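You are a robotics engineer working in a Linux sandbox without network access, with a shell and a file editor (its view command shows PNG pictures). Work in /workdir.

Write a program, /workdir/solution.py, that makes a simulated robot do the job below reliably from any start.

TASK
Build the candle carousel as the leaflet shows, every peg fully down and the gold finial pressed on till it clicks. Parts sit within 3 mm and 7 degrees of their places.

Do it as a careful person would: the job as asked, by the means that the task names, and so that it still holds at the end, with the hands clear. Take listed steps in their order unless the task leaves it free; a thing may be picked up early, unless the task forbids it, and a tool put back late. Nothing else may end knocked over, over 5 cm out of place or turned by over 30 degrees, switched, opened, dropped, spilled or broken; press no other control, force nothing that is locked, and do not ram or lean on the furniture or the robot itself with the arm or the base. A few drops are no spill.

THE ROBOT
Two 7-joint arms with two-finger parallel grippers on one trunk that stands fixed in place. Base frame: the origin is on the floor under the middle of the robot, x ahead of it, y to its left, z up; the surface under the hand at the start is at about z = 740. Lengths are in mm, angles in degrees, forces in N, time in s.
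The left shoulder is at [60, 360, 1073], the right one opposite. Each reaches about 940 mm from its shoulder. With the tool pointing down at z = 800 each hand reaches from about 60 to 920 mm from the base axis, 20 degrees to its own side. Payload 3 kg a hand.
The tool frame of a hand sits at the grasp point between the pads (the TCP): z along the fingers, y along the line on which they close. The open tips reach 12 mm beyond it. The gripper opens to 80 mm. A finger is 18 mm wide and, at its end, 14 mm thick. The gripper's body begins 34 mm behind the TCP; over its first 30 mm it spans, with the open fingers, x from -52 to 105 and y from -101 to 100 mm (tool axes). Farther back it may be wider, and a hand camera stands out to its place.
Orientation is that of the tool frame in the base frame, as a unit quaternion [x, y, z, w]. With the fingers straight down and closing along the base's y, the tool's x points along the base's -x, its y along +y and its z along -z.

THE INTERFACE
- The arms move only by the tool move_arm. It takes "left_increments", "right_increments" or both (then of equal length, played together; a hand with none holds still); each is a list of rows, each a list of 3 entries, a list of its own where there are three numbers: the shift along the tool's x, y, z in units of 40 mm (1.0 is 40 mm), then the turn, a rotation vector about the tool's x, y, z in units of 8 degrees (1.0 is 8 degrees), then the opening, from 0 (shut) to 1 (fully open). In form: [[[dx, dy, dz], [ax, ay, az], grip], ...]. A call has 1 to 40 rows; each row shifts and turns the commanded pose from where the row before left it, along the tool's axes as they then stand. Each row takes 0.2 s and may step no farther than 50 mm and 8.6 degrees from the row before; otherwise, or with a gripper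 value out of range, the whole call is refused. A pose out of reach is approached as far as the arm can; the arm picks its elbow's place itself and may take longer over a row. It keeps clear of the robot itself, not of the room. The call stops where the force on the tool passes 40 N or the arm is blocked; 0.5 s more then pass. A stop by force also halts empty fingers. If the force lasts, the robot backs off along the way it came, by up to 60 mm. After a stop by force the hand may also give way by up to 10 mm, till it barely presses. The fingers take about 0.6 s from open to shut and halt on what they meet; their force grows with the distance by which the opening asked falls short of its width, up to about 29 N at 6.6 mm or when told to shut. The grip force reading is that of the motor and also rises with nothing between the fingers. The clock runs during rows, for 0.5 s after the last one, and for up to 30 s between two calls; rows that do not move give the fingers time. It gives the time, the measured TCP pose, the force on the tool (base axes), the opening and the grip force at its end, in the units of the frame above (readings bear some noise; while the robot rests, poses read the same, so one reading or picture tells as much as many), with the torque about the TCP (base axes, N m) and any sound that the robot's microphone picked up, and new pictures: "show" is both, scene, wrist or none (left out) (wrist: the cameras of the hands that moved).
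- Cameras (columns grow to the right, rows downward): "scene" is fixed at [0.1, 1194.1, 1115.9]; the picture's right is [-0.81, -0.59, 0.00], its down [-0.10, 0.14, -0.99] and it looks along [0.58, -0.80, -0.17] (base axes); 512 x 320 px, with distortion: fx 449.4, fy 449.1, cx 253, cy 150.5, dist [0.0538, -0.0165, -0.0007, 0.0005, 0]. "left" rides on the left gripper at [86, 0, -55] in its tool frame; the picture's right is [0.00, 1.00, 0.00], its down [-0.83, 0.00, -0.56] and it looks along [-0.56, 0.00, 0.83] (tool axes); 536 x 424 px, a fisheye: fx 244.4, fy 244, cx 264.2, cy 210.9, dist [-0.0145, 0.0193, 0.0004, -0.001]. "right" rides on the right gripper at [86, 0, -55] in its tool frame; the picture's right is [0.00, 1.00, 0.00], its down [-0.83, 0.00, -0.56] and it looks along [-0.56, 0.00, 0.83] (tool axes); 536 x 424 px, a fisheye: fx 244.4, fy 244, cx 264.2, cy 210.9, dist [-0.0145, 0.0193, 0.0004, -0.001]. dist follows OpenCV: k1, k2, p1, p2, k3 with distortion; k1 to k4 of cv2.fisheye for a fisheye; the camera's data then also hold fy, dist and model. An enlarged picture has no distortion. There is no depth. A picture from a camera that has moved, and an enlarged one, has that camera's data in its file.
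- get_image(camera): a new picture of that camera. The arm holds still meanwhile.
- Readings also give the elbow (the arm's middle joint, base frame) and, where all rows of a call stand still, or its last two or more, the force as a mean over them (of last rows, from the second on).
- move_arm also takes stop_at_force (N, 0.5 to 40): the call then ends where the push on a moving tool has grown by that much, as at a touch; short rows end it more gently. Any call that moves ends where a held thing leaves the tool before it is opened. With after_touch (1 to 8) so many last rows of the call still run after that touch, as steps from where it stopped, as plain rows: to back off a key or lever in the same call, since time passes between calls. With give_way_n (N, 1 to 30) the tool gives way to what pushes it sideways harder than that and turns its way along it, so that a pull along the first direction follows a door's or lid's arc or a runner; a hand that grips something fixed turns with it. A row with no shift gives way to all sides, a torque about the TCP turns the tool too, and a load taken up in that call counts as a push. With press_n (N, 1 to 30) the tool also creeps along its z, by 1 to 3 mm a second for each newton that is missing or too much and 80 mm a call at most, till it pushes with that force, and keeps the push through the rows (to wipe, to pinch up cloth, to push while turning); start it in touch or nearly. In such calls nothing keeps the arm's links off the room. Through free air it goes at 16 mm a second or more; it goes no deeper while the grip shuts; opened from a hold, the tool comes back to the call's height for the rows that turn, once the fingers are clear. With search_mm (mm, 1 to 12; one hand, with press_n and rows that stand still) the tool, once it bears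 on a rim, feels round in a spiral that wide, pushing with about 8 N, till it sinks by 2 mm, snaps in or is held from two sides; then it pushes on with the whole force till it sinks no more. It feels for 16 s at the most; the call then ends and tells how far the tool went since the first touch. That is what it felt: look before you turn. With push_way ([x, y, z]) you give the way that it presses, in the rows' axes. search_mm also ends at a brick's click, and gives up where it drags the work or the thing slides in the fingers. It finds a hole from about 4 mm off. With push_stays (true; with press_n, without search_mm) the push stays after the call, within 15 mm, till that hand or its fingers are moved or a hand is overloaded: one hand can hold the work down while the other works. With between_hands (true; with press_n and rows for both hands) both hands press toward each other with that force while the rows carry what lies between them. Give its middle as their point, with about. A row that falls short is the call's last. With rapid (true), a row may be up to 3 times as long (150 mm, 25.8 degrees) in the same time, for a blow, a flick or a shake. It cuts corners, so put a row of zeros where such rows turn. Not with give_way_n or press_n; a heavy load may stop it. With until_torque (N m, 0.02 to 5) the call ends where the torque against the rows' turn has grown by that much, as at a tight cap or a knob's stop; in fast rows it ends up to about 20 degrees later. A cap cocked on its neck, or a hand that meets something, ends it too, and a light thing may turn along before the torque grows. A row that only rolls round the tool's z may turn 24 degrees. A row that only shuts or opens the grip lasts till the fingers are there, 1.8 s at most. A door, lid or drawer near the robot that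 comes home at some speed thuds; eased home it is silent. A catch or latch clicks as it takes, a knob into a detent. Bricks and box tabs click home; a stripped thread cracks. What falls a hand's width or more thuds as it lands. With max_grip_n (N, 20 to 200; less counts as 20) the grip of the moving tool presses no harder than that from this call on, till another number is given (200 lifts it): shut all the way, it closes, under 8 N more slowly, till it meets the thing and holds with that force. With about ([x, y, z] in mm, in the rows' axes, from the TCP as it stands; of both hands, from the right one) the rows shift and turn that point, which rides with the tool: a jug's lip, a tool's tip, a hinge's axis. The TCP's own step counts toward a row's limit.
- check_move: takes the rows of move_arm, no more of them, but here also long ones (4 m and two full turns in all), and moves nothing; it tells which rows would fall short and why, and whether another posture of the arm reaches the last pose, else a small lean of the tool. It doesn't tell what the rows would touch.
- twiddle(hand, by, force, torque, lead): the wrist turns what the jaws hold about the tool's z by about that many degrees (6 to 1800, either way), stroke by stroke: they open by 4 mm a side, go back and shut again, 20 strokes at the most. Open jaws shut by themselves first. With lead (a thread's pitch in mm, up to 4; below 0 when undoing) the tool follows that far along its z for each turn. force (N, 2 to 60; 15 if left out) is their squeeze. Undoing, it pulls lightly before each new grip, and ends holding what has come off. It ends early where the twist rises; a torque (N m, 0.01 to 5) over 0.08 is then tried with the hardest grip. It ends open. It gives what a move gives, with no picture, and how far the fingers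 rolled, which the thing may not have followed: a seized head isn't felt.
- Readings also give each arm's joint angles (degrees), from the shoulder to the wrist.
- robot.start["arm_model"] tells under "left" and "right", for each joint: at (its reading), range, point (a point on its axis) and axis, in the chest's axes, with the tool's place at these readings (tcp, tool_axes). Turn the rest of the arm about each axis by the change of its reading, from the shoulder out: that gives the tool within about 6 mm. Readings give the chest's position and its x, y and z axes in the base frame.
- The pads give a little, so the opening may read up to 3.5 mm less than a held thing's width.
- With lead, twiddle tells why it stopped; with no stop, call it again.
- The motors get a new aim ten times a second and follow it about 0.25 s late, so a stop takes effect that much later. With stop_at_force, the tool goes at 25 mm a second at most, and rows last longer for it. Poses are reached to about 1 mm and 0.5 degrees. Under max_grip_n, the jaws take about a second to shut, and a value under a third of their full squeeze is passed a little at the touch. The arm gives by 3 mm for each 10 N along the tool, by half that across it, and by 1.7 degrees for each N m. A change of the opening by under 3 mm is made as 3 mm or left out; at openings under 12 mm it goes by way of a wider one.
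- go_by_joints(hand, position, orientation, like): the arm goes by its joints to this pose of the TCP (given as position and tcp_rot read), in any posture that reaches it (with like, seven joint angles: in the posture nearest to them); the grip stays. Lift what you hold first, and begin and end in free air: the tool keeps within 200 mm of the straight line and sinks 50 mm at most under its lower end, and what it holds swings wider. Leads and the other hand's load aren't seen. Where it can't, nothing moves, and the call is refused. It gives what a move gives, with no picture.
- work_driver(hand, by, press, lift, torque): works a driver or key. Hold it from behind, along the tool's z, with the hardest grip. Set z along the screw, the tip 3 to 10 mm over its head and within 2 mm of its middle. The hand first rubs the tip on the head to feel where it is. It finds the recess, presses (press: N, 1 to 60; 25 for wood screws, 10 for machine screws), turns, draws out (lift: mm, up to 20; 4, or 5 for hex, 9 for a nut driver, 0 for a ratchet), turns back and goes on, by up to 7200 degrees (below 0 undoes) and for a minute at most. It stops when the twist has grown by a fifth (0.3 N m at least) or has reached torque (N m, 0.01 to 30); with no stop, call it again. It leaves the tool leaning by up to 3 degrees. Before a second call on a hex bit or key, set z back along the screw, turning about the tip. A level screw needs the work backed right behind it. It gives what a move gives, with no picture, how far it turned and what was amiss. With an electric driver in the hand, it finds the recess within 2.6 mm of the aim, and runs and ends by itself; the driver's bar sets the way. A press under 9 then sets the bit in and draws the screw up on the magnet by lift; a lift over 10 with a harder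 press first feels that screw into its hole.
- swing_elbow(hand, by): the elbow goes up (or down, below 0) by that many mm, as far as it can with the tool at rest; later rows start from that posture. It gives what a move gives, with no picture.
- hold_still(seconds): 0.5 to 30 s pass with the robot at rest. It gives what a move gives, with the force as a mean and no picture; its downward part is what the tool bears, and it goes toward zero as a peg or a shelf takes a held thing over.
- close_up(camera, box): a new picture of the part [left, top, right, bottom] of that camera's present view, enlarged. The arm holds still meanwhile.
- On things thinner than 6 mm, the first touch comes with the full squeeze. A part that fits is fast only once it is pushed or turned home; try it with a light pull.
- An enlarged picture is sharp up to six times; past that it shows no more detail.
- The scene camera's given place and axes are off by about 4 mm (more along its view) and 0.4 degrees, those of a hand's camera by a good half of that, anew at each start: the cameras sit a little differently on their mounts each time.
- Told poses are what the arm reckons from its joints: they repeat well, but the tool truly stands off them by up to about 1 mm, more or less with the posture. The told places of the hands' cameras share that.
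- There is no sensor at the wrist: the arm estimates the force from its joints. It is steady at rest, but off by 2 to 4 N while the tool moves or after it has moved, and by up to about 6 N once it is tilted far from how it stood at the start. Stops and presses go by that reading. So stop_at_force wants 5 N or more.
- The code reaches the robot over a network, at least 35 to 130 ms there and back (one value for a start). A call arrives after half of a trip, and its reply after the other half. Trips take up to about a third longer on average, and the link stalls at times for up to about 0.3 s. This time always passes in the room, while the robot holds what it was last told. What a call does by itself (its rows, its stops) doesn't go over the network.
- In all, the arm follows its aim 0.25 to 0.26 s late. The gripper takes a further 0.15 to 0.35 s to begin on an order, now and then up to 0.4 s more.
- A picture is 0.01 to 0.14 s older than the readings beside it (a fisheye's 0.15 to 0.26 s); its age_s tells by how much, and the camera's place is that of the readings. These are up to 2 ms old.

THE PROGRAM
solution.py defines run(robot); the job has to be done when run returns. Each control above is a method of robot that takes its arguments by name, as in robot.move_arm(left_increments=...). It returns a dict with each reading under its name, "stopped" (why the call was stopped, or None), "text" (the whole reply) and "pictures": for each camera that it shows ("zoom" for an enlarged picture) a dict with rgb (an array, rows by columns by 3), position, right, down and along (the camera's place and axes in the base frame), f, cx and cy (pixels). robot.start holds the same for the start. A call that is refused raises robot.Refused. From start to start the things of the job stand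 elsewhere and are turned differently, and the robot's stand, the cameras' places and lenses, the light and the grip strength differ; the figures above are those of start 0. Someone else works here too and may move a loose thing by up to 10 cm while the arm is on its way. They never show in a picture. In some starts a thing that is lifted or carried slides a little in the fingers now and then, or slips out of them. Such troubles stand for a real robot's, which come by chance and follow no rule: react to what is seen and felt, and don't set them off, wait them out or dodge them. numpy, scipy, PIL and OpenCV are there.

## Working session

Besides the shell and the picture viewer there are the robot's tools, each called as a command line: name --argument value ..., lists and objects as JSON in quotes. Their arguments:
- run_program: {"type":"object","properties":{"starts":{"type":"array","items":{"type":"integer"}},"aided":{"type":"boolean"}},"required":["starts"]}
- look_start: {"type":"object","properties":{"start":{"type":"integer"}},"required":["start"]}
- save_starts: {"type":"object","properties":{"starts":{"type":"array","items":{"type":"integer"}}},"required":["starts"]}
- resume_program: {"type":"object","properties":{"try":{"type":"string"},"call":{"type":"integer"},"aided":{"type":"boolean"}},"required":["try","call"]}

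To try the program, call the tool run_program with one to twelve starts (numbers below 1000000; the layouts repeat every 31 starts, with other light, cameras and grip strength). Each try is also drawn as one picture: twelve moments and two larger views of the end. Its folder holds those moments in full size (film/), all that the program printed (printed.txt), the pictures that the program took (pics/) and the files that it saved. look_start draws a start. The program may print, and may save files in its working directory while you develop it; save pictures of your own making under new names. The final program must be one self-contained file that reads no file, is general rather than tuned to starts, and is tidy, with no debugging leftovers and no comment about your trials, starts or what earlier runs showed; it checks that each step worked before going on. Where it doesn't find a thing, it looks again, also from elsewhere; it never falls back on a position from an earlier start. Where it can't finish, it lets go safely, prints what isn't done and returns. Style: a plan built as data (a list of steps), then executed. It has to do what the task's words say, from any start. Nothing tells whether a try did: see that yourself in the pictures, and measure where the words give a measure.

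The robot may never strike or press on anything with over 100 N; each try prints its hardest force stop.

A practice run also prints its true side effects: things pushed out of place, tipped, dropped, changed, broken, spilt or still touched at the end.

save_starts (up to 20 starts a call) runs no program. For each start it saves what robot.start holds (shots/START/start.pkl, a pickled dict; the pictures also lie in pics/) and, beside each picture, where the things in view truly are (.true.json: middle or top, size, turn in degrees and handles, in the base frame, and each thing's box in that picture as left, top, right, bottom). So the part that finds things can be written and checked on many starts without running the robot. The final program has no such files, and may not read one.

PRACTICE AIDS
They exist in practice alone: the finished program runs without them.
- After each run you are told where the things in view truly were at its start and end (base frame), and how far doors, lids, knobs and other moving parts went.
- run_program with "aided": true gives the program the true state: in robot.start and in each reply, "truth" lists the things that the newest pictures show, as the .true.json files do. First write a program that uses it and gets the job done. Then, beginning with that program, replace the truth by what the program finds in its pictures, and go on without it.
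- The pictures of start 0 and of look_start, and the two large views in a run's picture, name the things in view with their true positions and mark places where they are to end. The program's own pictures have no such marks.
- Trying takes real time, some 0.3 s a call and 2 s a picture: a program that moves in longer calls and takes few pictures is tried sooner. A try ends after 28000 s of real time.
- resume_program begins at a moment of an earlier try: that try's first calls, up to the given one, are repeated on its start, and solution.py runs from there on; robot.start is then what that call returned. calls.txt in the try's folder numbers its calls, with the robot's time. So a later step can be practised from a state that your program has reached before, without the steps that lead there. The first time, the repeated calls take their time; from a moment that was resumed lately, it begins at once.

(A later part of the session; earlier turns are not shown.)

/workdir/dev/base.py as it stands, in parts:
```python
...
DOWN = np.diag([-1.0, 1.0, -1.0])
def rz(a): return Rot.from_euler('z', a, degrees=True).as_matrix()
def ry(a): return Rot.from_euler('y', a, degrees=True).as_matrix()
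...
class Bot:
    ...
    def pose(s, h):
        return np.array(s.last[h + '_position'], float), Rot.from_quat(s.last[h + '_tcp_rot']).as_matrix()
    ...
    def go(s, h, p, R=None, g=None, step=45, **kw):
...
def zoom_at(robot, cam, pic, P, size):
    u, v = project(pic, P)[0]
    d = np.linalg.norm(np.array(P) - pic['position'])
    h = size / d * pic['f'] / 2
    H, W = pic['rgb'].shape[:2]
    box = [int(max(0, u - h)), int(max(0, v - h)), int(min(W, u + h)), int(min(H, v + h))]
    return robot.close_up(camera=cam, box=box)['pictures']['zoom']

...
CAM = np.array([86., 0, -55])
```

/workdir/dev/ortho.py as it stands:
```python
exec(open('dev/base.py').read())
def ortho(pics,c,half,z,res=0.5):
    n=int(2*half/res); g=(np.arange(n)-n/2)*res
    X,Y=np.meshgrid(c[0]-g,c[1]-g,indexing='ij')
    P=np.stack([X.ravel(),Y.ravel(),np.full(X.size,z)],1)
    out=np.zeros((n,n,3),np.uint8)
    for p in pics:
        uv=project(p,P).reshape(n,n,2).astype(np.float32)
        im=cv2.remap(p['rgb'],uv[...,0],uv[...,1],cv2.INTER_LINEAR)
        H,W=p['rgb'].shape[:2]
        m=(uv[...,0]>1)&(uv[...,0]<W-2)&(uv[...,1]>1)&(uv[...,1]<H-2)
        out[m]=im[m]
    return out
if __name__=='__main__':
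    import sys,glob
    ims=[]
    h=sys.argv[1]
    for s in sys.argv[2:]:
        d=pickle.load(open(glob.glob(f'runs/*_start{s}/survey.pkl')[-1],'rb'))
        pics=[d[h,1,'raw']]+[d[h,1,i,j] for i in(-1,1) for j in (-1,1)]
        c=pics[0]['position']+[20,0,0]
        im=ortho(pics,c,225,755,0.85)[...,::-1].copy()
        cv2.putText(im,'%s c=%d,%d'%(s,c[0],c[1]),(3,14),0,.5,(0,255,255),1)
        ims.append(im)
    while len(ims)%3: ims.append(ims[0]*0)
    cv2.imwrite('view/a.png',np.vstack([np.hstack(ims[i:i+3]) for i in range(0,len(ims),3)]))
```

View /workdir/view/a.png

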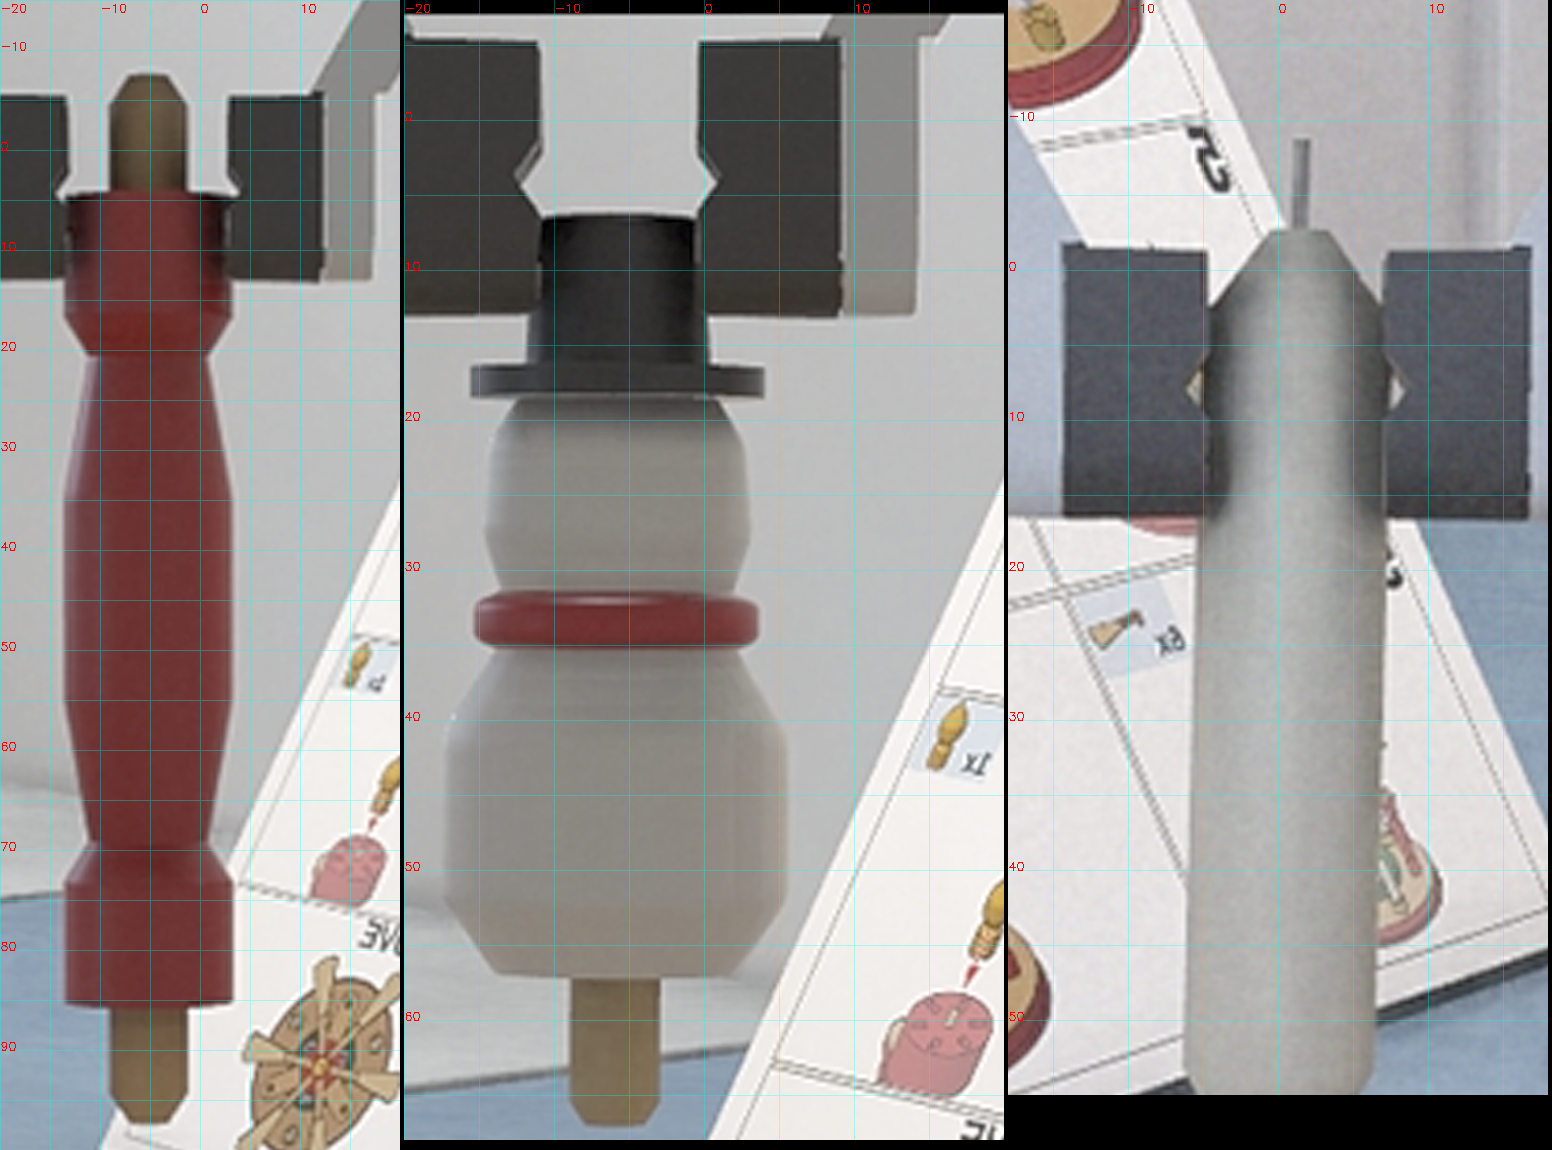

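View /workdir/view/b.png

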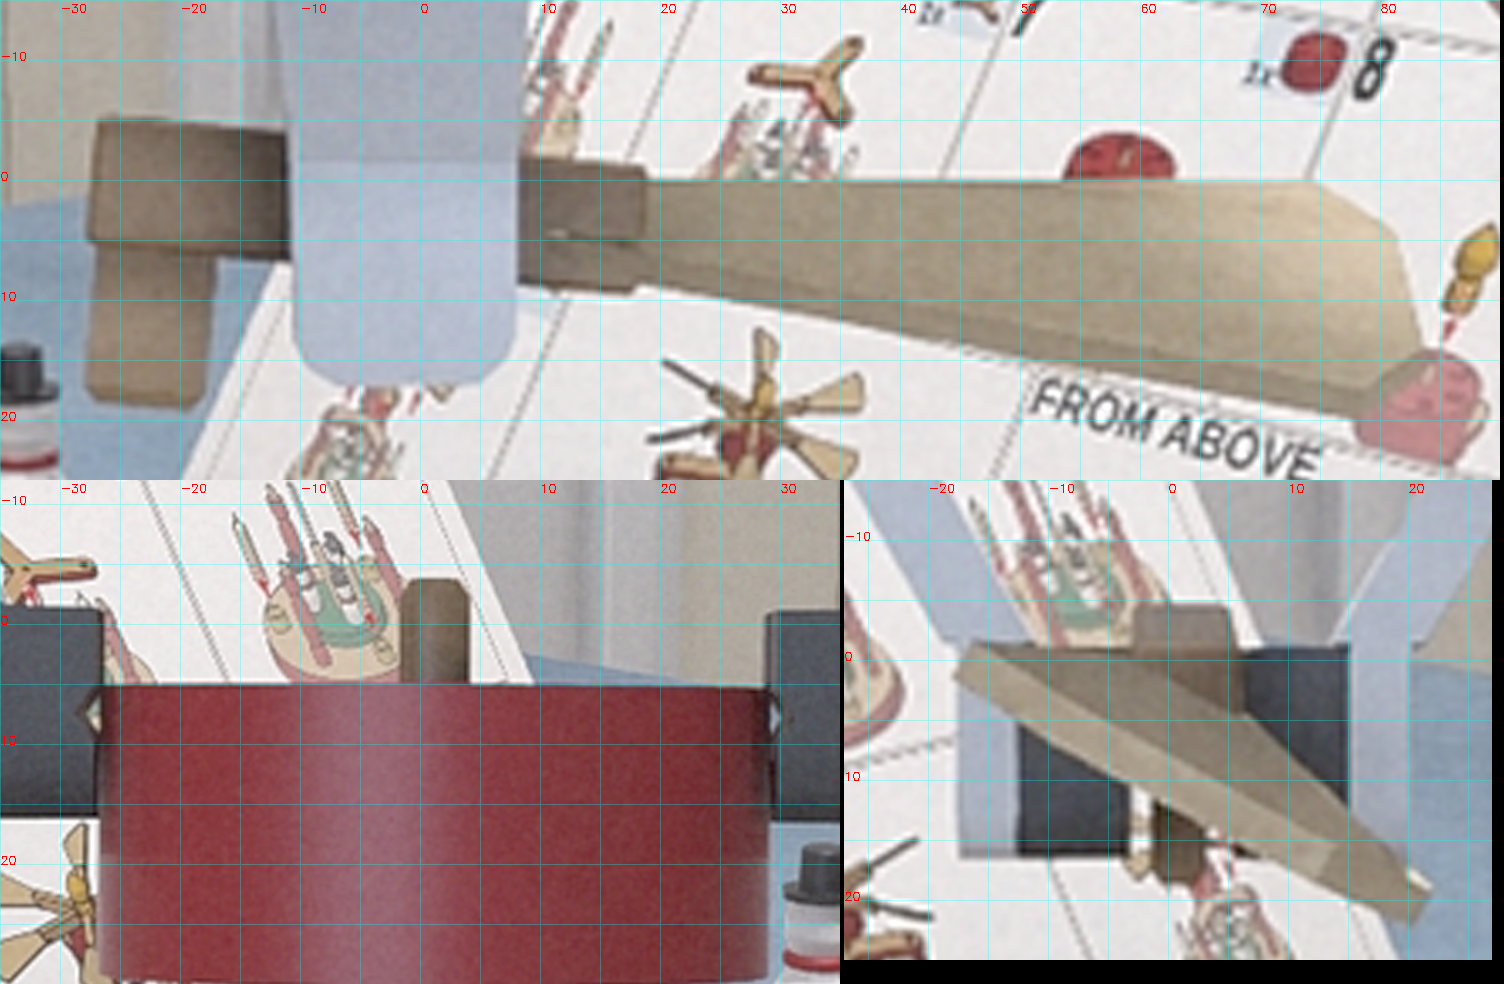

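```bash
cd /workdir
cat > dev/e1.py <<'E'
def run(robot):
    b = Bot(robot)
    sc = robot.start['pictures']['scene']
    out = {}
    def P(r,h='left'): return (r['t'], r[h+'_position'], r[h+'_tcp_rot'], r[h+'_ft_force'], r[h+'_width'], r['stopped'])
    h='left'
    Z=[[0,0,0],[0,0,0],1]
    r=b.go(h,[700,139,900],DOWN); print('go',P(r))
    for i in range(2): r=robot.hold_still(seconds=.5); print('hold',P(r))
    for i in range(2): r=robot.move_arm(left_increments=[Z]); print('zero',P(r))
    for d in (.2,.2,.2,.2,-.2,-.2,-.2,-.5,.5,1,-1):
        r=robot.move_arm(left_increments=[[[-d/40,d/40,0],[0,0,0],1]]); print(d,P(r))
    b.last=r
    # views of the plinth from several sides
    C=np.array([764,139,762.])
    k=0
    for yaw,tilt,dist in ((0,-10,210),(0,-35,220),(60,-15,210),(-60,-10,210),(-110,0,200)):
        R=rz(yaw)@ry(tilt)@DOWN
        cam=C-R@np.array([-0.3,0,0.954])*dist
        b.go(h,cam-R@CAM,R); r=robot.hold_still(seconds=.5); b.last=r; print(cam-R@CAM,P(r))
        pic=robot.get_image(camera=h)['pictures'][h]
        out['plinth',k]=(zoom_at(robot,h,pic,C,210),b.pose(h),r[h+'_width']); k+=1
    # pads
    b.go(h,[620,200,900],DOWN)
    for g in (1,.4,.1):
        r=b.go(h,[620,200,900],DOWN,g=g); r=robot.hold_still(seconds=1); b.last=r
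        pic=robot.get_image(camera=h)['pictures'][h]; p,R=b.pose(h)
        out['pads',g]=(zoom_at(robot,h,pic,p,g*80+45),b.pose(h),r[h+'_width'])
    # turntable
    b.go(h,[700,450,980],DOWN,g=.4); C=np.array([821,549,800.])
    k=0
    for yaw,tilt,dist in ((0,-30,240),(50,-30,240)):
        R=rz(yaw)@ry(tilt)@DOWN
        cam=C-R@np.array([-0.3,0,0.954])*dist
        b.go(h,cam-R@CAM,R); r=robot.hold_still(seconds=.5); b.last=r; print(cam-R@CAM,P(r))
        pic=robot.get_image(camera=h)['pictures'][h]
        out['tt',k]=(zoom_at(robot,h,pic,C,160),b.pose(h),r[h+'_width']); k+=1
    R=rz(14)@DOWN
    b.go(h,[821,549,960],R); b.go(h,[821,549,900],R); print(P(b.go(h,[821,549,900],R))); print(P(b.go(h,[821,549,872],R,step=6)))
    b.go(h,[821,549,872],R,g=0); print(P(robot.hold_still(seconds=1)))
    b.go(h,[821,549,900],R,step=6); b.go(h,[780,500,1020],R)
    # shown to the right hand's camera
    Q=np.array([560,60,1060.]); b.go('right',[560,-250,1000],DOWN); b.go(h,Q,rz(90)@DOWN)
    for k,(tilt,cz,size) in enumerate(((-72,-60,170),(-72,-105,110),(-95,-105,110))):
        C=Q+[0,0,cz]; R=rz(90)@ry(tilt)@DOWN
        cam=C-R@np.array([-0.3,0,0.954])*220
        b.go('right',cam-R@CAM,R); r=robot.hold_still(seconds=.5); b.last=r; print(cam-R@CAM,P(r,'right'))
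        pic=robot.get_image(camera='right')['pictures']['right']
        out['ttside',k]=(zoom_at(robot,'right',pic,C,size),b.pose(h),r[h+'_width'])
    b.go('right',[500,-300,1020],DOWN)
    b.go(h,[764,139,990],DOWN); b.go(h,[764,139,895],DOWN); print(P(b.go(h,[764,139,895],DOWN)))
    r=b.go(h,[764,139,865],DOWN,step=2,stop_at_force=8); print(P(r),r['text'][-300:])
    b.go(h,b.pose(h)[0],DOWN,g=.4); b.go(h,[764,139,960],DOWN)
    print([t for t in robot.get_image(camera='scene')['truth'] if 'turnt' in t['name']])
    # drag the plinth by its nearest cup
    a=np.radians(185); c=np.array([764+72*np.cos(a),139+72*np.sin(a),776])
    b.go(h,[c[0]-40,c[1],960],DOWN,g=.5); R=ry(-35)@DOWN; b.go(h,c+[-20,0,40],R); b.go(h,c+[0,0,4],R,step=8); b.go(h,c+[0,0,4],R,g=0); print(P(robot.hold_still(seconds=1)))
    print(P(b.go(h,c+[-40,-30,4],R,step=5))); print(P(b.go(h,c+[-70,-85,4],rz(35)@R,step=3)))
    b.go(h,b.pose(h)[0],None,g=.5); b.go(h,b.pose(h)[0]+[-40,-30,80],None)
    pickle.dump(out, open('parts.pkl', 'wb'))
E
cat dev/base.py dev/e1.py > solution.py
```

```text
(no output)
```

run_program --starts '[3]' --aided true

```text
start 3: the program ran to its end; ended at 106 s after 97 calls; force stops 0; side effects: none; picture: runs/009_start3/film.png
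truly, at the start (base frame, mm): carousel plinth middle [764.0, 139.0, 756.0], turned -85.0 degrees; carousel turntable middle [821.0, 549.0, 818.0], turned -113.0 degrees; carousel snowman middle [589.0, 441.0, 770.0], turned 3.0 degrees; carousel snowman middle [585.0, 572.0, 770.0], turned -47.0 degrees; carousel snowman middle [863.0, 344.0, 778.0], turned -64.0 degrees; carousel pillar middle [630.0, 540.0, 801.0], turned -90.0 degrees; carousel pillar middle [685.0, 540.0, 801.0], turned -90.0 degrees; carousel pillar middle [740.0, 540.0, 801.0], turned -90.0 degrees; carousel canopy middle [767.0, 398.0, 760.0], turned -90.0 degrees; vane hub middle [828.0, -250.0, 764.0], turned 20.0 degrees; carousel vane middle [620.0, -99.0, 763.0], turned -90.0 degrees; carousel vane middle [670.0, -99.0, 763.0], turned -90.0 degrees; carousel vane middle [720.0, -99.0, 763.0], turned -90.0 degrees; carousel vane middle [770.0, -99.0, 763.0], turned -90.0 degrees; carousel vane middle [820.0, -99.0, 763.0], turned -90.0 degrees; carousel vane middle [870.0, -99.0, 763.0], turned -90.0 degrees
truly, at the end (base frame, mm): carousel plinth middle [677.0, 94.0, 756.0], turned -50.0 degrees; carousel turntable middle [677.0, 94.0, 818.0], turned -93.0 degrees; carousel snowman middle [589.0, 441.0, 770.0], turned 3.0 degrees; carousel snowman middle [585.0, 572.0, 770.0], turned -47.0 degrees; carousel snowman middle [863.0, 344.0, 778.0], turned -64.0 degrees; carousel pillar middle [630.0, 540.0, 801.0], turned -90.0 degrees; carousel pillar middle [685.0, 540.0, 801.0], turned -90.0 degrees; carousel pillar middle [740.0, 540.0, 801.0], turned -90.0 degrees; carousel canopy middle [767.0, 398.0, 760.0], turned -90.0 degrees; vane hub middle [828.0, -250.0, 764.0],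 turned 20.0 degrees; carousel vane middle [620.0, -99.0, 763.0], turned -90.0 degrees; carousel vane middle [670.0, -99.0, 763.0], turned -90.0 degrees; carousel vane middle [720.0, -99.0, 763.0], turned -90.0 degrees; carousel vane middle [770.0, -99.0, 763.0], turned -90.0 degrees; carousel vane middle [820.0, -99.0, 763.0], turned -90.0 degrees; carousel vane middle [870.0, -99.0, 763.0], turned -90.0 degrees
    900.34179735] (19.9, [691.6, 139.2, 899.6], [0.001, 0.953, 0.001, 0.303], [0.7, -0.4, 1.8], 79.9, None)
[756.29976699 125.6628052  908.34049763] (23.2, [756.4, 125.8, 908.2], [-0.496, 0.859, 0.063, 0.11], [-0.4, 0.1, -0.9], 79.9, None)
[762.70627609 141.24079555 909.12586691] (28.1, [762.3, 141.5, 909.3], [0.497, 0.863, -0.04, 0.076], [0.1, -0.5, -0.3], 79.9, None)
[755.10747627 114.56799186 897.8       ] (31.2, [755.3, 114.2, 897.7], [0.819, 0.574, -0.001, -0.003], [0.5, 0.7, 0.2], 79.9, None)
[746.14435565 549.         957.65377924] (47.4, [746.2, 548.7, 957.9], [-0.002, 0.966, 0.001, 0.259], [-1.3, -1.2, 1.3], 32.0, None)
[772.8837193  491.65724961 957.65377924] (50.4, [772.8, 491.5, 957.1], [-0.41, 0.875, 0.109, 0.235], [-0.4, 0.1, 1.3], 32.0, None)
(54.1, [821.5, 548.9, 900.6], [-0.125, 0.992, 0.001, 0.0], [1.4, 0.0, -0.9], 32.0, None)
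(55.6, [821.7, 548.4, 871.4], [-0.12, 0.993, 0.0, -0.001], [-0.3, 0.1, 0.5], 32.0, None)
(58.4, [820.7, 549.1, 872.8], [-0.12, 0.993, 0.0, -0.001], [-0.4, -0.1, -0.5], 5.4, None)
[ 560.          -81.11929336 1066.88168241] (69.9, [560.2, -81.8, 1066.6], [-0.571, 0.575, 0.414, 0.416], [-1.6, -0.2, 0.1], 79.9, None)
[ 560.          -81.11929336 1021.88168241] (71.8, [560.0, -80.7, 1021.6], [0.573, -0.573, -0.415, -0.414], [-0.3, 0.5, 0.9], 79.9, None)
[560.         -96.0337497  961.42521253] (74.4, [559.8, -96.0, 961.1], [-0.479, 0.475, 0.524, 0.521], [-1.0, 0.6, 1.2], 79.9, None)
(83.2, [763.7, 139.1, 894.5], [0.002, 1.0, -0.003, -0.001], [0.7, -0.2, -1.0], 5.4, None)
(86.7, [764.2, 139.0, 872.6], [-0.002, 1.0, -0.003, -0.001], [-0.1, 0.7, 0.7], 5.4, "stopped in row 15 (left hand): the force on the tool changed by as much as was asked; the commanded pose now lies on the row's line, as far along as the tool got") about the tool's z of: [240.0, -120.0]
chest position: [-0.0, 0.1, 1073.1]
chest axes: [[1.0, 0.0, 0.0], [0.0, 1.0, 0.0], [0.0, 0.0, 1.0]]
stopped in row 15 (left hand): the force on the tool changed by as much as was asked; the commanded pose now lies on the row's line, as far along as the tool got
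[{'name': 'carousel turntable', 'centre': [764.0, 139.0, 818.0], 'size': [89.0, 89.0, 140.0], 'yaw': -128.0, 'tilt': 0, 'foot_top_z': [748.0, 888.0]}]
(96.4, [692.0, 132.0, 780.3], [0.002, 0.954, 0.0, 0.299], [1.3, -0.7, 1.6], 20.2, None)
(99.0, [653.0, 102.6, 779.8], [-0.002, 0.953, 0.001, 0.304], [1.9, 3.1, 5.1], 20.2, None)
(103.7, [621.7, 47.6, 779.6], [-0.285, 0.91, 0.09, 0.288], [0.0, 1.4, 1.8], 20.2, None)
```

```bash
cd /workdir; head -18 runs/009_start3/printed.txt | cut -c1-130; python3 - <<'E'
import pickle,cv2,numpy as np
o=pickle.load(open('runs/009_start3/parts.pkl','rb'))
ks=[('plinth',0),('plinth',1),('pads',.4),('tt',0),('ttside',0),('ttside',2)]
ims=[np.ascontiguousarray(o[k][0]['rgb'][::-1,::-1,::-1]) for k in ks]
print([i.shape for i in ims],[o[k][0]['f'] for k in ks])
cv2.imwrite('view/a.png',np.vstack([np.hstack(ims[:3]),np.hstack(ims[3:])]))
E
```

```text
go (2.7, [699.8, 140.5, 900.9], [-0.001, 1.0, 0.0, -0.001], [-0.3, 0.2, -1.5], 79.9, None)
hold (3.8, [699.7, 140.4, 900.7], [-0.001, 1.0, 0.001, -0.001], [-0.2, 0.2, -1.4], 79.9, None)
hold (4.8, [699.7, 140.4, 900.8], [-0.001, 1.0, 0.001, -0.001], [-0.2, 0.3, -1.4], 79.9, None)
zero (6.3, [699.6, 139.0, 900.2], [-0.001, 1.0, 0.001, -0.001], [0.6, 0.3, -0.8], 79.9, None)
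zero (7.0, [699.5, 138.9, 899.8], [-0.001, 1.0, 0.001, -0.001], [0.1, 0.4, -0.8], 79.9, None)
0.2 (7.8, [699.5, 138.9, 899.8], [-0.001, 1.0, 0.001, -0.001], [0.1, 0.3, -0.9], 79.9, None)
0.2 (8.5, [700.5, 139.7, 899.7], [-0.001, 1.0, 0.001, -0.001], [-0.3, 1.0, -1.6], 79.9, None)
0.2 (9.3, [700.4, 139.6, 899.7], [-0.001, 1.0, 0.001, -0.001], [-0.3, 1.0, -1.6], 79.9, None)
0.2 (10.0, [700.5, 139.6, 899.7], [-0.001, 1.0, 0.001, -0.001], [-0.3, 0.8, -1.7], 79.9, None)
-0.2 (10.8, [700.5, 139.6, 899.7], [-0.001, 1.0, 0.001, -0.001], [-0.3, 0.8, -1.6], 79.9, None)
-0.2 (11.5, [700.5, 139.6, 899.7], [-0.001, 1.0, 0.001, -0.001], [-0.2, 0.9, -1.6], 79.9, None)
-0.2 (12.2, [700.5, 139.6, 899.7], [-0.001, 1.0, 0.001, -0.001], [-0.3, 0.8, -1.6], 79.9, None)
-0.5 (13.0, [699.6, 138.8, 899.9], [-0.001, 1.0, 0.001, -0.001], [0.2, 1.0, -1.7], 79.9, None)
0.5 (13.7, [699.7, 138.9, 899.9], [-0.001, 1.0, 0.001, -0.001], [0.0, 0.9, -1.7], 79.9, None)
1 (14.5, [701.0, 140.4, 899.7], [-0.001, 1.0, 0.001, -0.001], [-0.4, -0.1, -1.0], 79.9, None)
-1 (15.2, [700.4, 139.5, 899.6], [-0.001, 1.0, 0.001, -0.001], [-0.7, 0.5, -1.4], 79.9, None)
[761.41255218 139.         909.12586691] (17.2, [760.9, 138.1, 910.2], [0.002, 0.996, -0.001, 0.087], [1.3, -1.1, -0.3], 79.9, Non
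[691.54752242 139.         900.34179735] (19.9, [691.6, 139.2, 899.6], [0.001, 0.953, 0.001, 0.303], [0.7, -0.4, 1.8], 79.9, None)
[(536, 536, 3), (536, 536, 3), (536, 536, 3), (536, 536, 3), (536, 536, 3), (536, 536, 3)] [372.3, 394.1, 519.8, 660.0, 545.6, 917.9]
```

View /workdir/view/a.png

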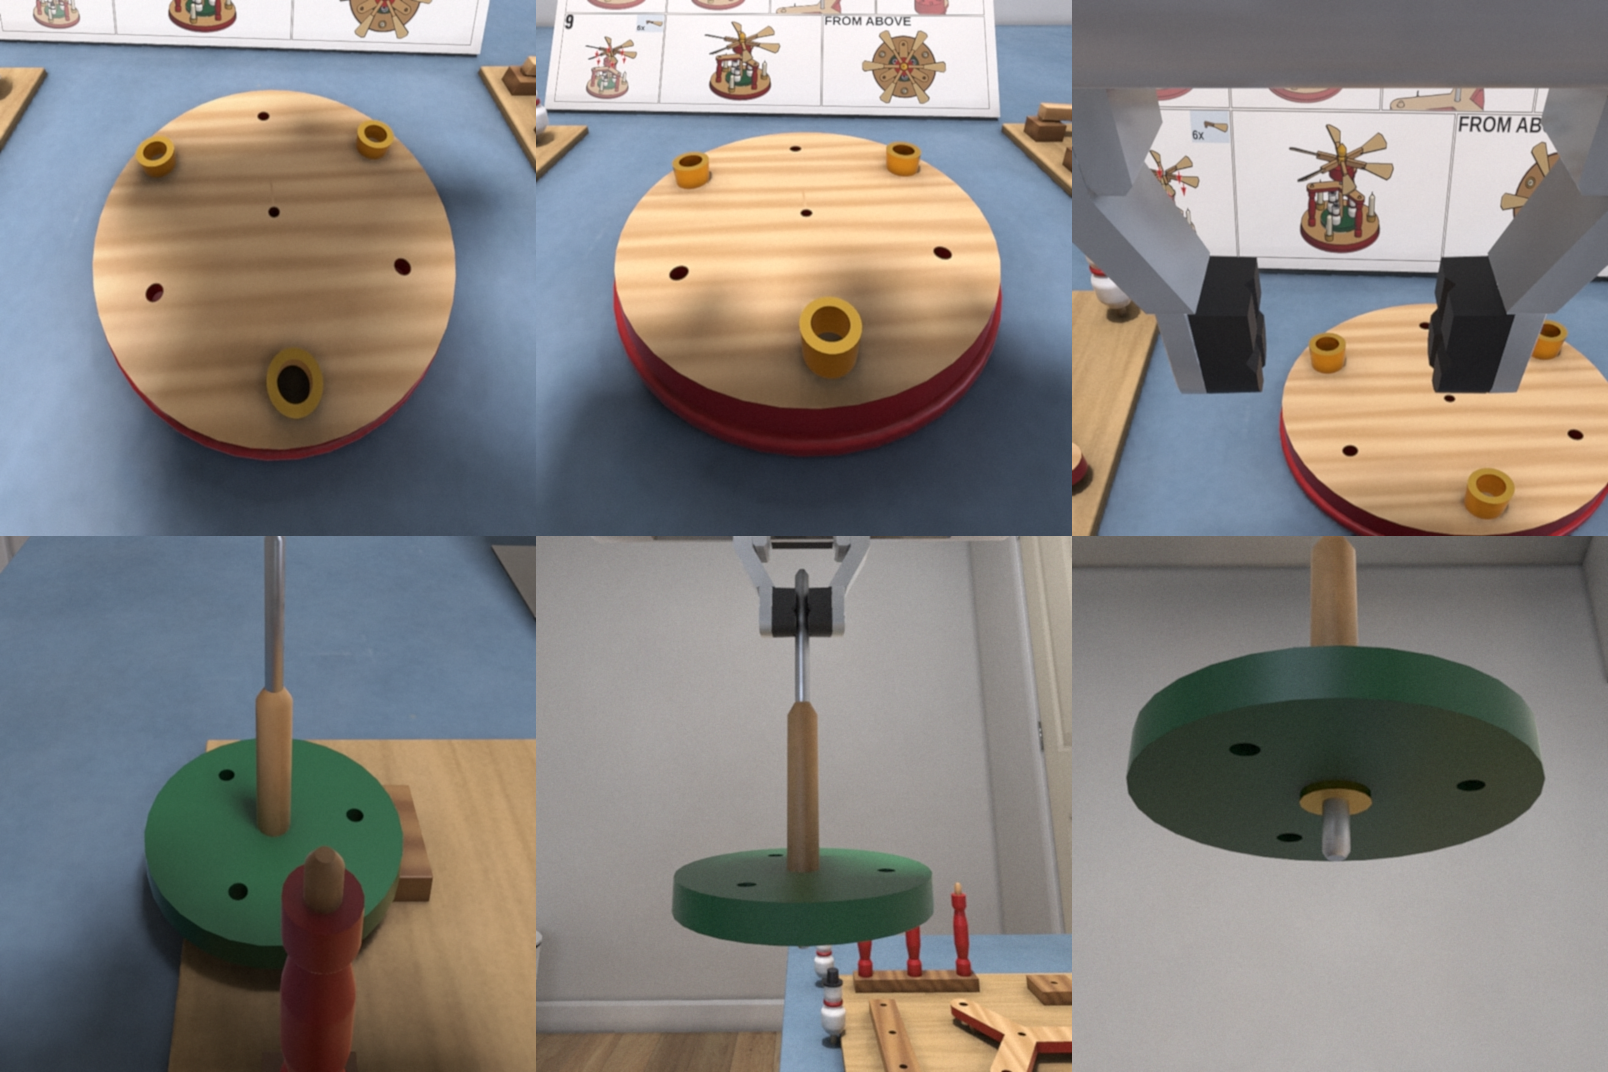

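```bash
cd /workdir
mkdir -p src; cat > src/a_geometry.py <<'E'
"""Builds the candle carousel: finds each part with the hand cameras, plans a grasp, sets it in and checks it."""
from dataclasses import dataclass, field

import cv2
import numpy as np
from numpy.linalg import inv, norm
from scipy.spatial import ConvexHull
from scipy.spatial.transform import Rotation

# ---------------------------------------------------------------- geometry (4 x 4 poses, mm, degrees)

UP = np.array([0.0, 0.0, 1.0])


def pose(rot=None, at=(0, 0, 0)):
    T = np.eye(4)
    if rot is not None:
        T[:3, :3] = rot
    T[:3, 3] = at
    return T


def shift(x=0.0, y=0.0, z=0.0):
    return pose(at=(x, y, z))


def turn(axis, degrees):
    i = 'xyz'.index(axis)
    j, k = (i + 1) % 3, (i + 2) % 3
    T = np.eye(4)
    T[j, j] = T[k, k] = np.cos(np.radians(degrees))
    T[k, j] = np.sin(np.radians(degrees))
    T[j, k] = -T[k, j]
    return T


def spin(vector, about=(0, 0, 0)):
    """The turn by a rotation vector (radians) about a point."""
    R = Rotation.from_rotvec(vector).as_matrix()
    return pose(R, about - R @ about)


def carry(T, points):
    return np.asarray(points, float) @ T[:3, :3].T + T[:3, 3]


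def unit(v):
    return v / np.maximum(norm(v, axis=-1, keepdims=True), 1e-9)


def angle(a, b):
    return np.degrees(np.arccos(np.clip(np.sum(unit(a) * unit(b), -1), -1, 1)))


def turn_between(A, B):
    """The rotation vector (radians, base axes) that takes pose A's axes to pose B's."""
    return Rotation.from_matrix(B[:3, :3] @ A[:3, :3].T).as_rotvec()


def swing(a, b):
    """The smallest rotation vector that takes direction a to direction b."""
    return unit(np.cross(a, b)) * np.radians(angle(a, b))


def heading(T):
    return np.degrees(np.arctan2(T[1, 0], T[0, 0]))


def ring(radius, count, start=0.0):
    a = np.radians(start) + np.arange(count) * 2 * np.pi / count
    return radius * np.stack([np.cos(a), np.sin(a)], 1)


def corners(x, y, z):
    return np.array([(a, b, c) for a in x for b in y for c in z], float)


def prism(outline, z0, z1):
    return np.array([(x, y, z) for z in (z0, z1) for x, y in outline], float)


DOWN = turn('y', 180)
E
cat > src/b_shapes.py <<'E'


# ---------------------------------------------------------------- models of the parts

INKS = ('wood', 'pale', 'red', 'green', 'gold', 'white', 'black', 'steel')
WOOD, PALE, RED, GREEN, GOLD, WHITE, BLACK, STEEL = range(len(INKS))
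FACES = 18


def planes_of(points):
    """The faces of a convex solid as FACES rows of [normal, offset], negative inside."""
    planes = ConvexHull(points).equations
    planes = planes[np.unique(planes.round(4) + 0.0, axis=0, return_index=True)[1]]
    return planes[np.arange(FACES) % len(planes)]


def place_planes(T, solids):
    return solids @ inv(T)


def hidden(points, eye, solids):
    """Which of the points some solid hides from the eye."""
    if not len(points) or not len(solids):
        return np.zeros(len(points), bool)
    at_eye = (solids[..., :3] @ eye + solids[..., 3] + 0.12).astype(np.float32)[..., None]
    rate = solids[..., :3].astype(np.float32) @ (points - eye).T.astype(np.float32)
    rate[np.abs(rate) < 1e-6] = 1e-6
    t = -at_eye / rate
    enter = np.where(rate < 0, t, 0).max(1)
    leave = np.where(rate > 0, t, 1).min(1)
    return (enter < leave).any(0)


class Shape:
    """A thing as convex solids, with points along its edges, its round sides and over its skin."""

    def __init__(self, step=1.5):
        self.step = step
        self.solids = np.zeros((0, FACES, 4))
        self.edges = np.zeros((0, 14))    # point, tangent, two face normals, ink, shows from any side
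        self.sides = np.zeros((0, 6))     # axis x and y, height, radius, slope, ink
        self.skin = np.zeros((0, 7))      # point, normal, ink

    def add(self, name, *columns):
        count = len(columns[0])
        columns = [np.broadcast_to(c, (count, np.shape(c)[-1] if np.ndim(c) else 1)) for c in columns]
        setattr(self, name, np.vstack([getattr(self, name), np.hstack(columns)]))

    def spaced(self, length, step):
        count = max(1, round(length / step))
        return ((np.arange(count) + 0.5) / count)[:, None]

    def circle(self, at, r, z, n1, n2, ink, shows):
        way = ring(1, max(14, round(2 * np.pi * r / self.step)))
        zero = np.zeros((len(way), 1))
        normals = [np.hstack([way * n[0], zero + n[1]]) for n in (n1, n2)]
        self.add('edges', np.hstack([at + way * r, zero + z]), np.hstack([way[:, ::-1] * (-1, 1), zero]),
                 *normals, ink, shows)

    def lathe(self, profile, at=(0, 0)):
        """A turned body from rows of (radius, height, ink of the stretch above), bottom first."""
        rows = [(0, *profile[0][1:])] + list(profile) + [(0, *profile[-1][1:])]
        last = None
        for (r0, z0, ink), (r1, z1, _) in zip(rows, rows[1:]):
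            n = unit(np.array([z1 - z0, r0 - r1], float))
            if last:
                self.circle(at, r0, z0, last[0], n, ink, float(last[1] != ink or last[0] @ n < 0.6))
            last = n, ink
            for t in self.spaced(np.hypot(r1 - r0, z1 - z0), 2 * self.step)[:, 0]:
                r, z = r0 + t * (r1 - r0), z0 + t * (z1 - z0)
                way = ring(1, max(6, round(np.pi * r / self.step)))
                zero = np.zeros((len(way), 1))
                self.add('skin', np.hstack([at + way * r, zero + z]), np.hstack([way * n[0], zero + n[1]]), ink)
            if z1 > z0:
                t = self.spaced(z1 - z0, self.step)
                self.add('sides', t * 0 + at, z0 + t * (z1 - z0), r0 + t * (r1 - r0), (r0 - r1) / (z1 - z0), ink)
                points = np.vstack([prism(at + ring(r, 16), z, z)[:16] for r, z in ((r0, z0), (r1, z1))])
                self.solids = np.concatenate([self.solids, [planes_of(points)]])
        return self

    def bore(self, at, r, z, ink, up=1):
        """The mouth of a round hole in a face."""
        self.circle(at, r, z, (0, up), (0, up), ink, 1.0)
        self.skin = self.skin[norm(self.skin[:, :3] - (*at, z), axis=1) > r + 0.5]
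        return self

    def slot(self, outline, z, ink):
        """The mouth of a many-sided hole in a top face."""
        outline = prism(outline, z, z)[:len(outline)]
        for a, b in zip(outline, np.roll(outline, 1, 0)):
            self.add('edges', a + self.spaced(norm(b - a), self.step) * (b - a), unit(b - a), UP, UP, ink, 1.0)
        self.skin = self.skin[norm(self.skin[:, :3] - outline.mean(0), axis=1) > 5]
        return self

    def block(self, points, ink, flank=None):
        """A convex body; flank is the ink of its upright faces."""
        hull = ConvexHull(points)
        normals = hull.equations[:, :3]
        for i, face in enumerate(hull.simplices):
            for k, j in enumerate(hull.neighbors[i]):
                a, b = points[np.delete(face, k)]
                bend = normals[i] @ normals[j]
                if i < j and bend < 0.9999:
                    t = self.spaced(norm(b - a), self.step)
                    self.add('edges', a + t * (b - a), unit(b - a), normals[i], normals[j], ink, float(bend < 0.6))
        planes = planes_of(points)
        for plane in np.unique(planes, axis=0):
            n, on = plane[:3], points[np.abs(points @ plane[:3] + plane[3]) < 1e-3]
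            u = unit(on[norm(on - on[0], axis=1).argsort()[1]] - on[0])
            axes = np.array([u, np.cross(n, u)])
            flat = (on - on[0]) @ axes.T
            a, b = [lo + self.spaced(hi - lo, 2 * self.step) * (hi - lo) for lo, hi in zip(flat.min(0), flat.max(0))]
            grid = on[0] + (a[:, None] * axes[0] + b[None] * axes[1]).reshape(-1, 3)
            grid = grid[(grid @ planes[:, :3].T + planes[:, 3]).max(1) < 1e-3]
            self.add('skin', grid, n, ink if flank is None or abs(n[2]) > 0.5 else flank)
        self.solids = np.concatenate([self.solids, [planes]])
        return self

    def inside(self, points):
        return ((self.solids[..., :3] @ points.T + self.solids[..., 3:]).max(1) < -0.01).any(0)

    def joined(self):
        """Drops the edges and the skin that lie in the joints between blocks."""
        point, step = self.edges[:, :3], 0.2 * (self.edges[:, 6:9] - self.edges[:, 9:12])
        self.edges = self.edges[~(self.inside(point + step) | self.inside(point - step))]
        self.skin = self.skin[~self.inside(self.skin[:, :3] + 0.2 * self.skin[:, 3:6])]
        return self

    def outline(self, eye):
        """Points, tangents, outward directions and inks of the edges that show from the eye (own axes)."""
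        e = self.edges
        sight = unit(eye - e[:, :3])
        a, b = np.sum(sight * e[:, 6:9], 1), np.sum(sight * e[:, 9:12], 1)
        rim = a * b < 0
        keep = (rim | (e[:, 13] > 0)) & (np.maximum(a, b) > 0.05)
        rows = [np.hstack([e[:, :6], (e[:, 6:9] + e[:, 9:12]) * rim[:, None], e[:, 12:13]])[keep]]
        x, y, z, r, slope, ink = self.sides.T
        reach = (r - slope * (eye[2] - z)) / np.maximum(np.hypot(eye[0] - x, eye[1] - y), 1e-6)
        for side in (-1, 1):
            a = np.arctan2(eye[1] - y, eye[0] - x) + side * np.arccos(np.clip(reach, -1, 1))
            c, s = np.cos(a), np.sin(a)
            row = np.stack([x + r * c, y + r * s, z, -slope * c, -slope * s, z * 0 + 1, c, s, slope, ink], 1)
            rows.append(row[np.abs(reach) < 0.95])
        return np.vstack(rows)
E
cat > src/d_vision.py <<'E'


# ---------------------------------------------------------------- pictures

MOUNT = shift(86, 0, -55) @ turn('y', -34.15) @ turn('z', 90)


def chroma(rgb):
    """Log brightness and two log colour ratios; shadows change the first alone."""
    r, g, b = cv2.split(np.log(rgb.astype(np.float32) + 10))
    return cv2.merge([(r + g + b) / 3, r - g, b - g])


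def sample(image, uv):
    uv = np.ascontiguousarray(uv, np.float32)
    flat = uv.reshape(-1, uv.shape[-2], 2)
    out = cv2.remap(image, flat, None, cv2.INTER_LINEAR, borderMode=cv2.BORDER_REPLICATE)
    return out.reshape(uv.shape[:-1] + image.shape[2:])


class View:
    """A hand camera's picture, with the camera's pose and what the hand itself hides."""

    def __init__(self, picture, mount, width, cast=(0, 0, 0)):
        axes = np.column_stack([picture['right'], picture['down'], picture['along']])
        self.tool = pose(Rotation.from_matrix(axes).as_matrix(), picture['position']) @ inv(MOUNT)
        self.T = self.tool @ mount
        self.eye = self.T[:3, 3]
        self.picture, self.width, self.f = picture, width, picture['f']
        self.size = np.array(picture['rgb'].shape[1::-1])
        self.colour = chroma(picture['rgb']) - np.float32(cast)
        self.blurred, self.painted = {}, None

    def project(self, points):
        p = (np.asarray(points, float) - self.eye) @ self.T[:3, :3]
        pic = self.picture
        if pic.get('model') == 'fisheye':
            r = np.hypot(p[..., 0], p[..., 1]) + 1e-9
            t = np.arctan2(r, p[..., 2])
            scale = t * (1 + sum(k * t ** (2 * i + 2) for i, k in enumerate(pic['dist']))) / r
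        else:
            scale = 1 / np.maximum(p[..., 2], 1e-3)
        return p[..., :2] * scale[..., None] * (pic['f'], pic.get('fy', pic['f'])) + (pic['cx'], pic['cy'])

    def holds(self, uv, margin=3):
        return ((uv > margin) & (uv < self.size - 1 - margin)).all(-1)

    def scale(self, point):
        """Pixels to the millimetre at a point."""
        return self.f / max((point - self.eye) @ self.T[:3, 2], 0.5 * norm(point - self.eye))

    def level(self, blur):
        blur = round(2 * np.log2(max(blur, 0.7))) / 2
        if blur not in self.blurred:
            self.blurred[blur] = cv2.GaussianBlur(self.colour, (0, 0), 2 ** blur) * np.float32((1, 1.5, 1.5))
        return self.blurred[blur]

    def visible(self, points, solids):
        keep = self.holds(self.project(points))
        keep[keep] = ~hidden(points[keep], self.eye, solids)
        return keep


def trace(view, rows, reach):
    """Looks across each model edge for the picture's edge: its place, normal, offset and strength."""
    uv = view.project(rows[:, :3])
    along = unit(view.project(rows[:, :3] + 0.1 * rows[:, 3:6]) - uv)
    across = along[:, ::-1] * (-1, 1)
    step = max(0.7, reach / 5)
    s = np.arange(-12, 13) * step
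    grid = uv[:, None] + s[None, :, None] * across[:, None]
    image = view.level(0.7 * step)
    lines = [sample(image, grid + k * 1.5 * step * along[:, None]) for k in (-1, 0, 1)]
    mean = sum(lines) / 3
    change = norm(mean[:, 2:] - mean[:, :-2], axis=2)
    slant = norm(lines[2] - lines[0], axis=2)[:, 1:-1] / 1.5
    left, mid, right = change[:, :-2], change[:, 1:-1], change[:, 2:]
    clean = np.maximum(mid - slant[:, 1:-1], 0) * (mid >= left) * (mid > right)
    strength = clean ** 2 / (clean ** 2 + 0.06 ** 2)
    offset = s[2:-2] + step * 0.5 * (left - right) / np.minimum(left - 2 * mid + right, -1e-6) * (clean > 0)
    best = (strength * np.exp(-0.5 * (offset / reach) ** 2)).argmax(1)
    pick = np.arange(len(uv)), best
    return uv + offset[pick][:, None] * across, across, offset[pick], strength[pick]
E
cat > dev/lib.py <<'E'
import glob,pickle,json,sys,time
for _f in sorted(glob.glob('/workdir/src/[a-y]_*.py')):
    exec(compile(open(_f).read(),_f,'exec'))
def draw(view,items,solids=None,scale=1.0,im=None):
    if im is None: im=cv2.resize(np.ascontiguousarray(view.picture['rgb'][...,::-1]),None,fx=scale,fy=scale,interpolation=cv2.INTER_CUBIC)
    for shape,T in items:
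        rows=shape.outline(carry(inv(T),view.eye)); P=carry(T,rows[:,:3])
        S=place_planes(T,shape.solids)
        if solids is not None: S=np.concatenate([S,solids])
        for u in view.project(P[view.visible(P,S)]):
            q=((u+.5)*scale-.5).round().astype(int); im[q[1],q[0]]=(0,255,0); im[min(q[1]+1,im.shape[0]-1),q[0]]=(255,0,255)
    return im
def grid(ims,cols,path='/workdir/view/a.png',flip=True,labels=None):
    H=max(i.shape[0] for i in ims);W=max(i.shape[1] for i in ims)
    M=np.zeros(((len(ims)+cols-1)//cols*H,cols*W,3),np.uint8)
    for k,i in enumerate(ims):
        i=np.ascontiguousarray(i[::-1,::-1] if flip else i)
        if labels: cv2.putText(i,str(labels[k]),(3,14),0,.45,(0,255,255),1)
        M[k//cols*H:k//cols*H+i.shape[0],k%cols*W:k%cols*W+i.shape[1]]=i
    cv2.imwrite(path,M)
np.set_printoptions(precision=2,suppress=True,linewidth=150)
E
cat > dev/m2.py <<'E'
exec(open('dev/lib.py').read())
# nominal mount from told data
A=[]
for s in range(31):
    d=pickle.load(open(f'shots/{s}/start.pkl','rb'))
    for h in ('left','right'):
        m=d['arm_model'][h]; C=np.array(d['chest axes']).T
        Tt=pose(C@np.array(m['tool_axes']).T,d[h+'_position'])
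        p=d['pictures'][h]; Tc=pose(np.column_stack([p['right'],p['down'],p['along']]),p['position'])
        X=inv(MOUNT)@inv(Tt)@Tc
        A.append([*(inv(Tt)@Tc)[:3,3],*np.degrees(Rotation.from_matrix(X[:3,:3]).as_rotvec())])
A=np.array(A);print(A.mean(0),A.std(0)); print(A[:6])
E
python3 dev/m2.py
```

```text
[ 85.71  -0.01 -54.95  -0.06  -0.01  -0.  ] [0.45 0.43 0.5  0.05 0.04 0.05]
[[ 86.12   0.52 -55.27  -0.01   0.05  -0.04]
 [ 86.01  -0.03 -54.59  -0.01   0.03  -0.04]
 [ 85.66  -0.29 -55.16  -0.12   0.01   0.07]
 [ 85.62  -0.72 -54.47  -0.1    0.02   0.07]
 [ 86.09   0.05 -55.32   0.04  -0.01   0.08]
 [ 86.29  -0.33 -54.4    0.05  -0.02   0.08]]
```

```bash
cd /workdir; cat > dev/m2.py <<'E'
exec(open('dev/lib.py').read())
o=pickle.load(open('runs/009_start3/parts.pkl','rb'))
o.update({k:v for k,v in pickle.load(open('runs/008_start0/parts.pkl','rb')).items() if k[1]=='own'})
for k,(p,(pos,R),w) in o.items():
    if k[0]=='ttside': continue
    Tt=pose(R,pos); Tc=pose(np.column_stack([p['right'],p['down'],p['along']]),p['position'])
    X=inv(MOUNT)@inv(Tt)@Tc
    print(k,(inv(Tt)@Tc)[:3,3],np.degrees(Rotation.from_matrix(X[:3,:3]).as_rotvec()))
E
python3 dev/m2.py
```

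```text
('plinth', 0) [ 85.35   0.15 -55.03] [-0.11 -0.01 -0.13]
('plinth', 1) [ 84.85   0.46 -55.12] [-0.13  0.02 -0.14]
('plinth', 2) [ 84.93   0.16 -55.13] [-0.1   0.06 -0.03]
('plinth', 3) [ 85.65   0.47 -55.67] [-0.06  0.07 -0.05]
('plinth', 4) [ 86.13   0.14 -55.45] [-0.13  0.05 -0.03]
('pads', 1) [ 85.74   0.52 -55.39] [-0.16 -0.02 -0.13]
('pads', 0.4) [ 85.18   0.45 -55.64] [-0.11 -0.04 -0.14]
('pads', 0.1) [ 85.41   0.21 -55.53] [-0.12  0.02 -0.1 ]
('tt', 0) [ 85.32   0.45 -55.42] [-0.11 -0.08 -0.06]
('tt', 1) [ 84.92   0.35 -55.06] [-0.11 -0.07 -0.03]
('pillar', 'own') [ 85.88   0.07 -55.08] [-0.06 -0.05 -0.05]
('snowman', 'own') [ 85.93  -0.19 -55.15] [-0.08  0.03 -0.  ]
('canopy', 'own') [ 86.06  -0.31 -55.36] [-0.02  0.   -0.14]
('turntable', 'own') [ 85.94  -0.12 -55.23] [-0.02 -0.    0.04]
```

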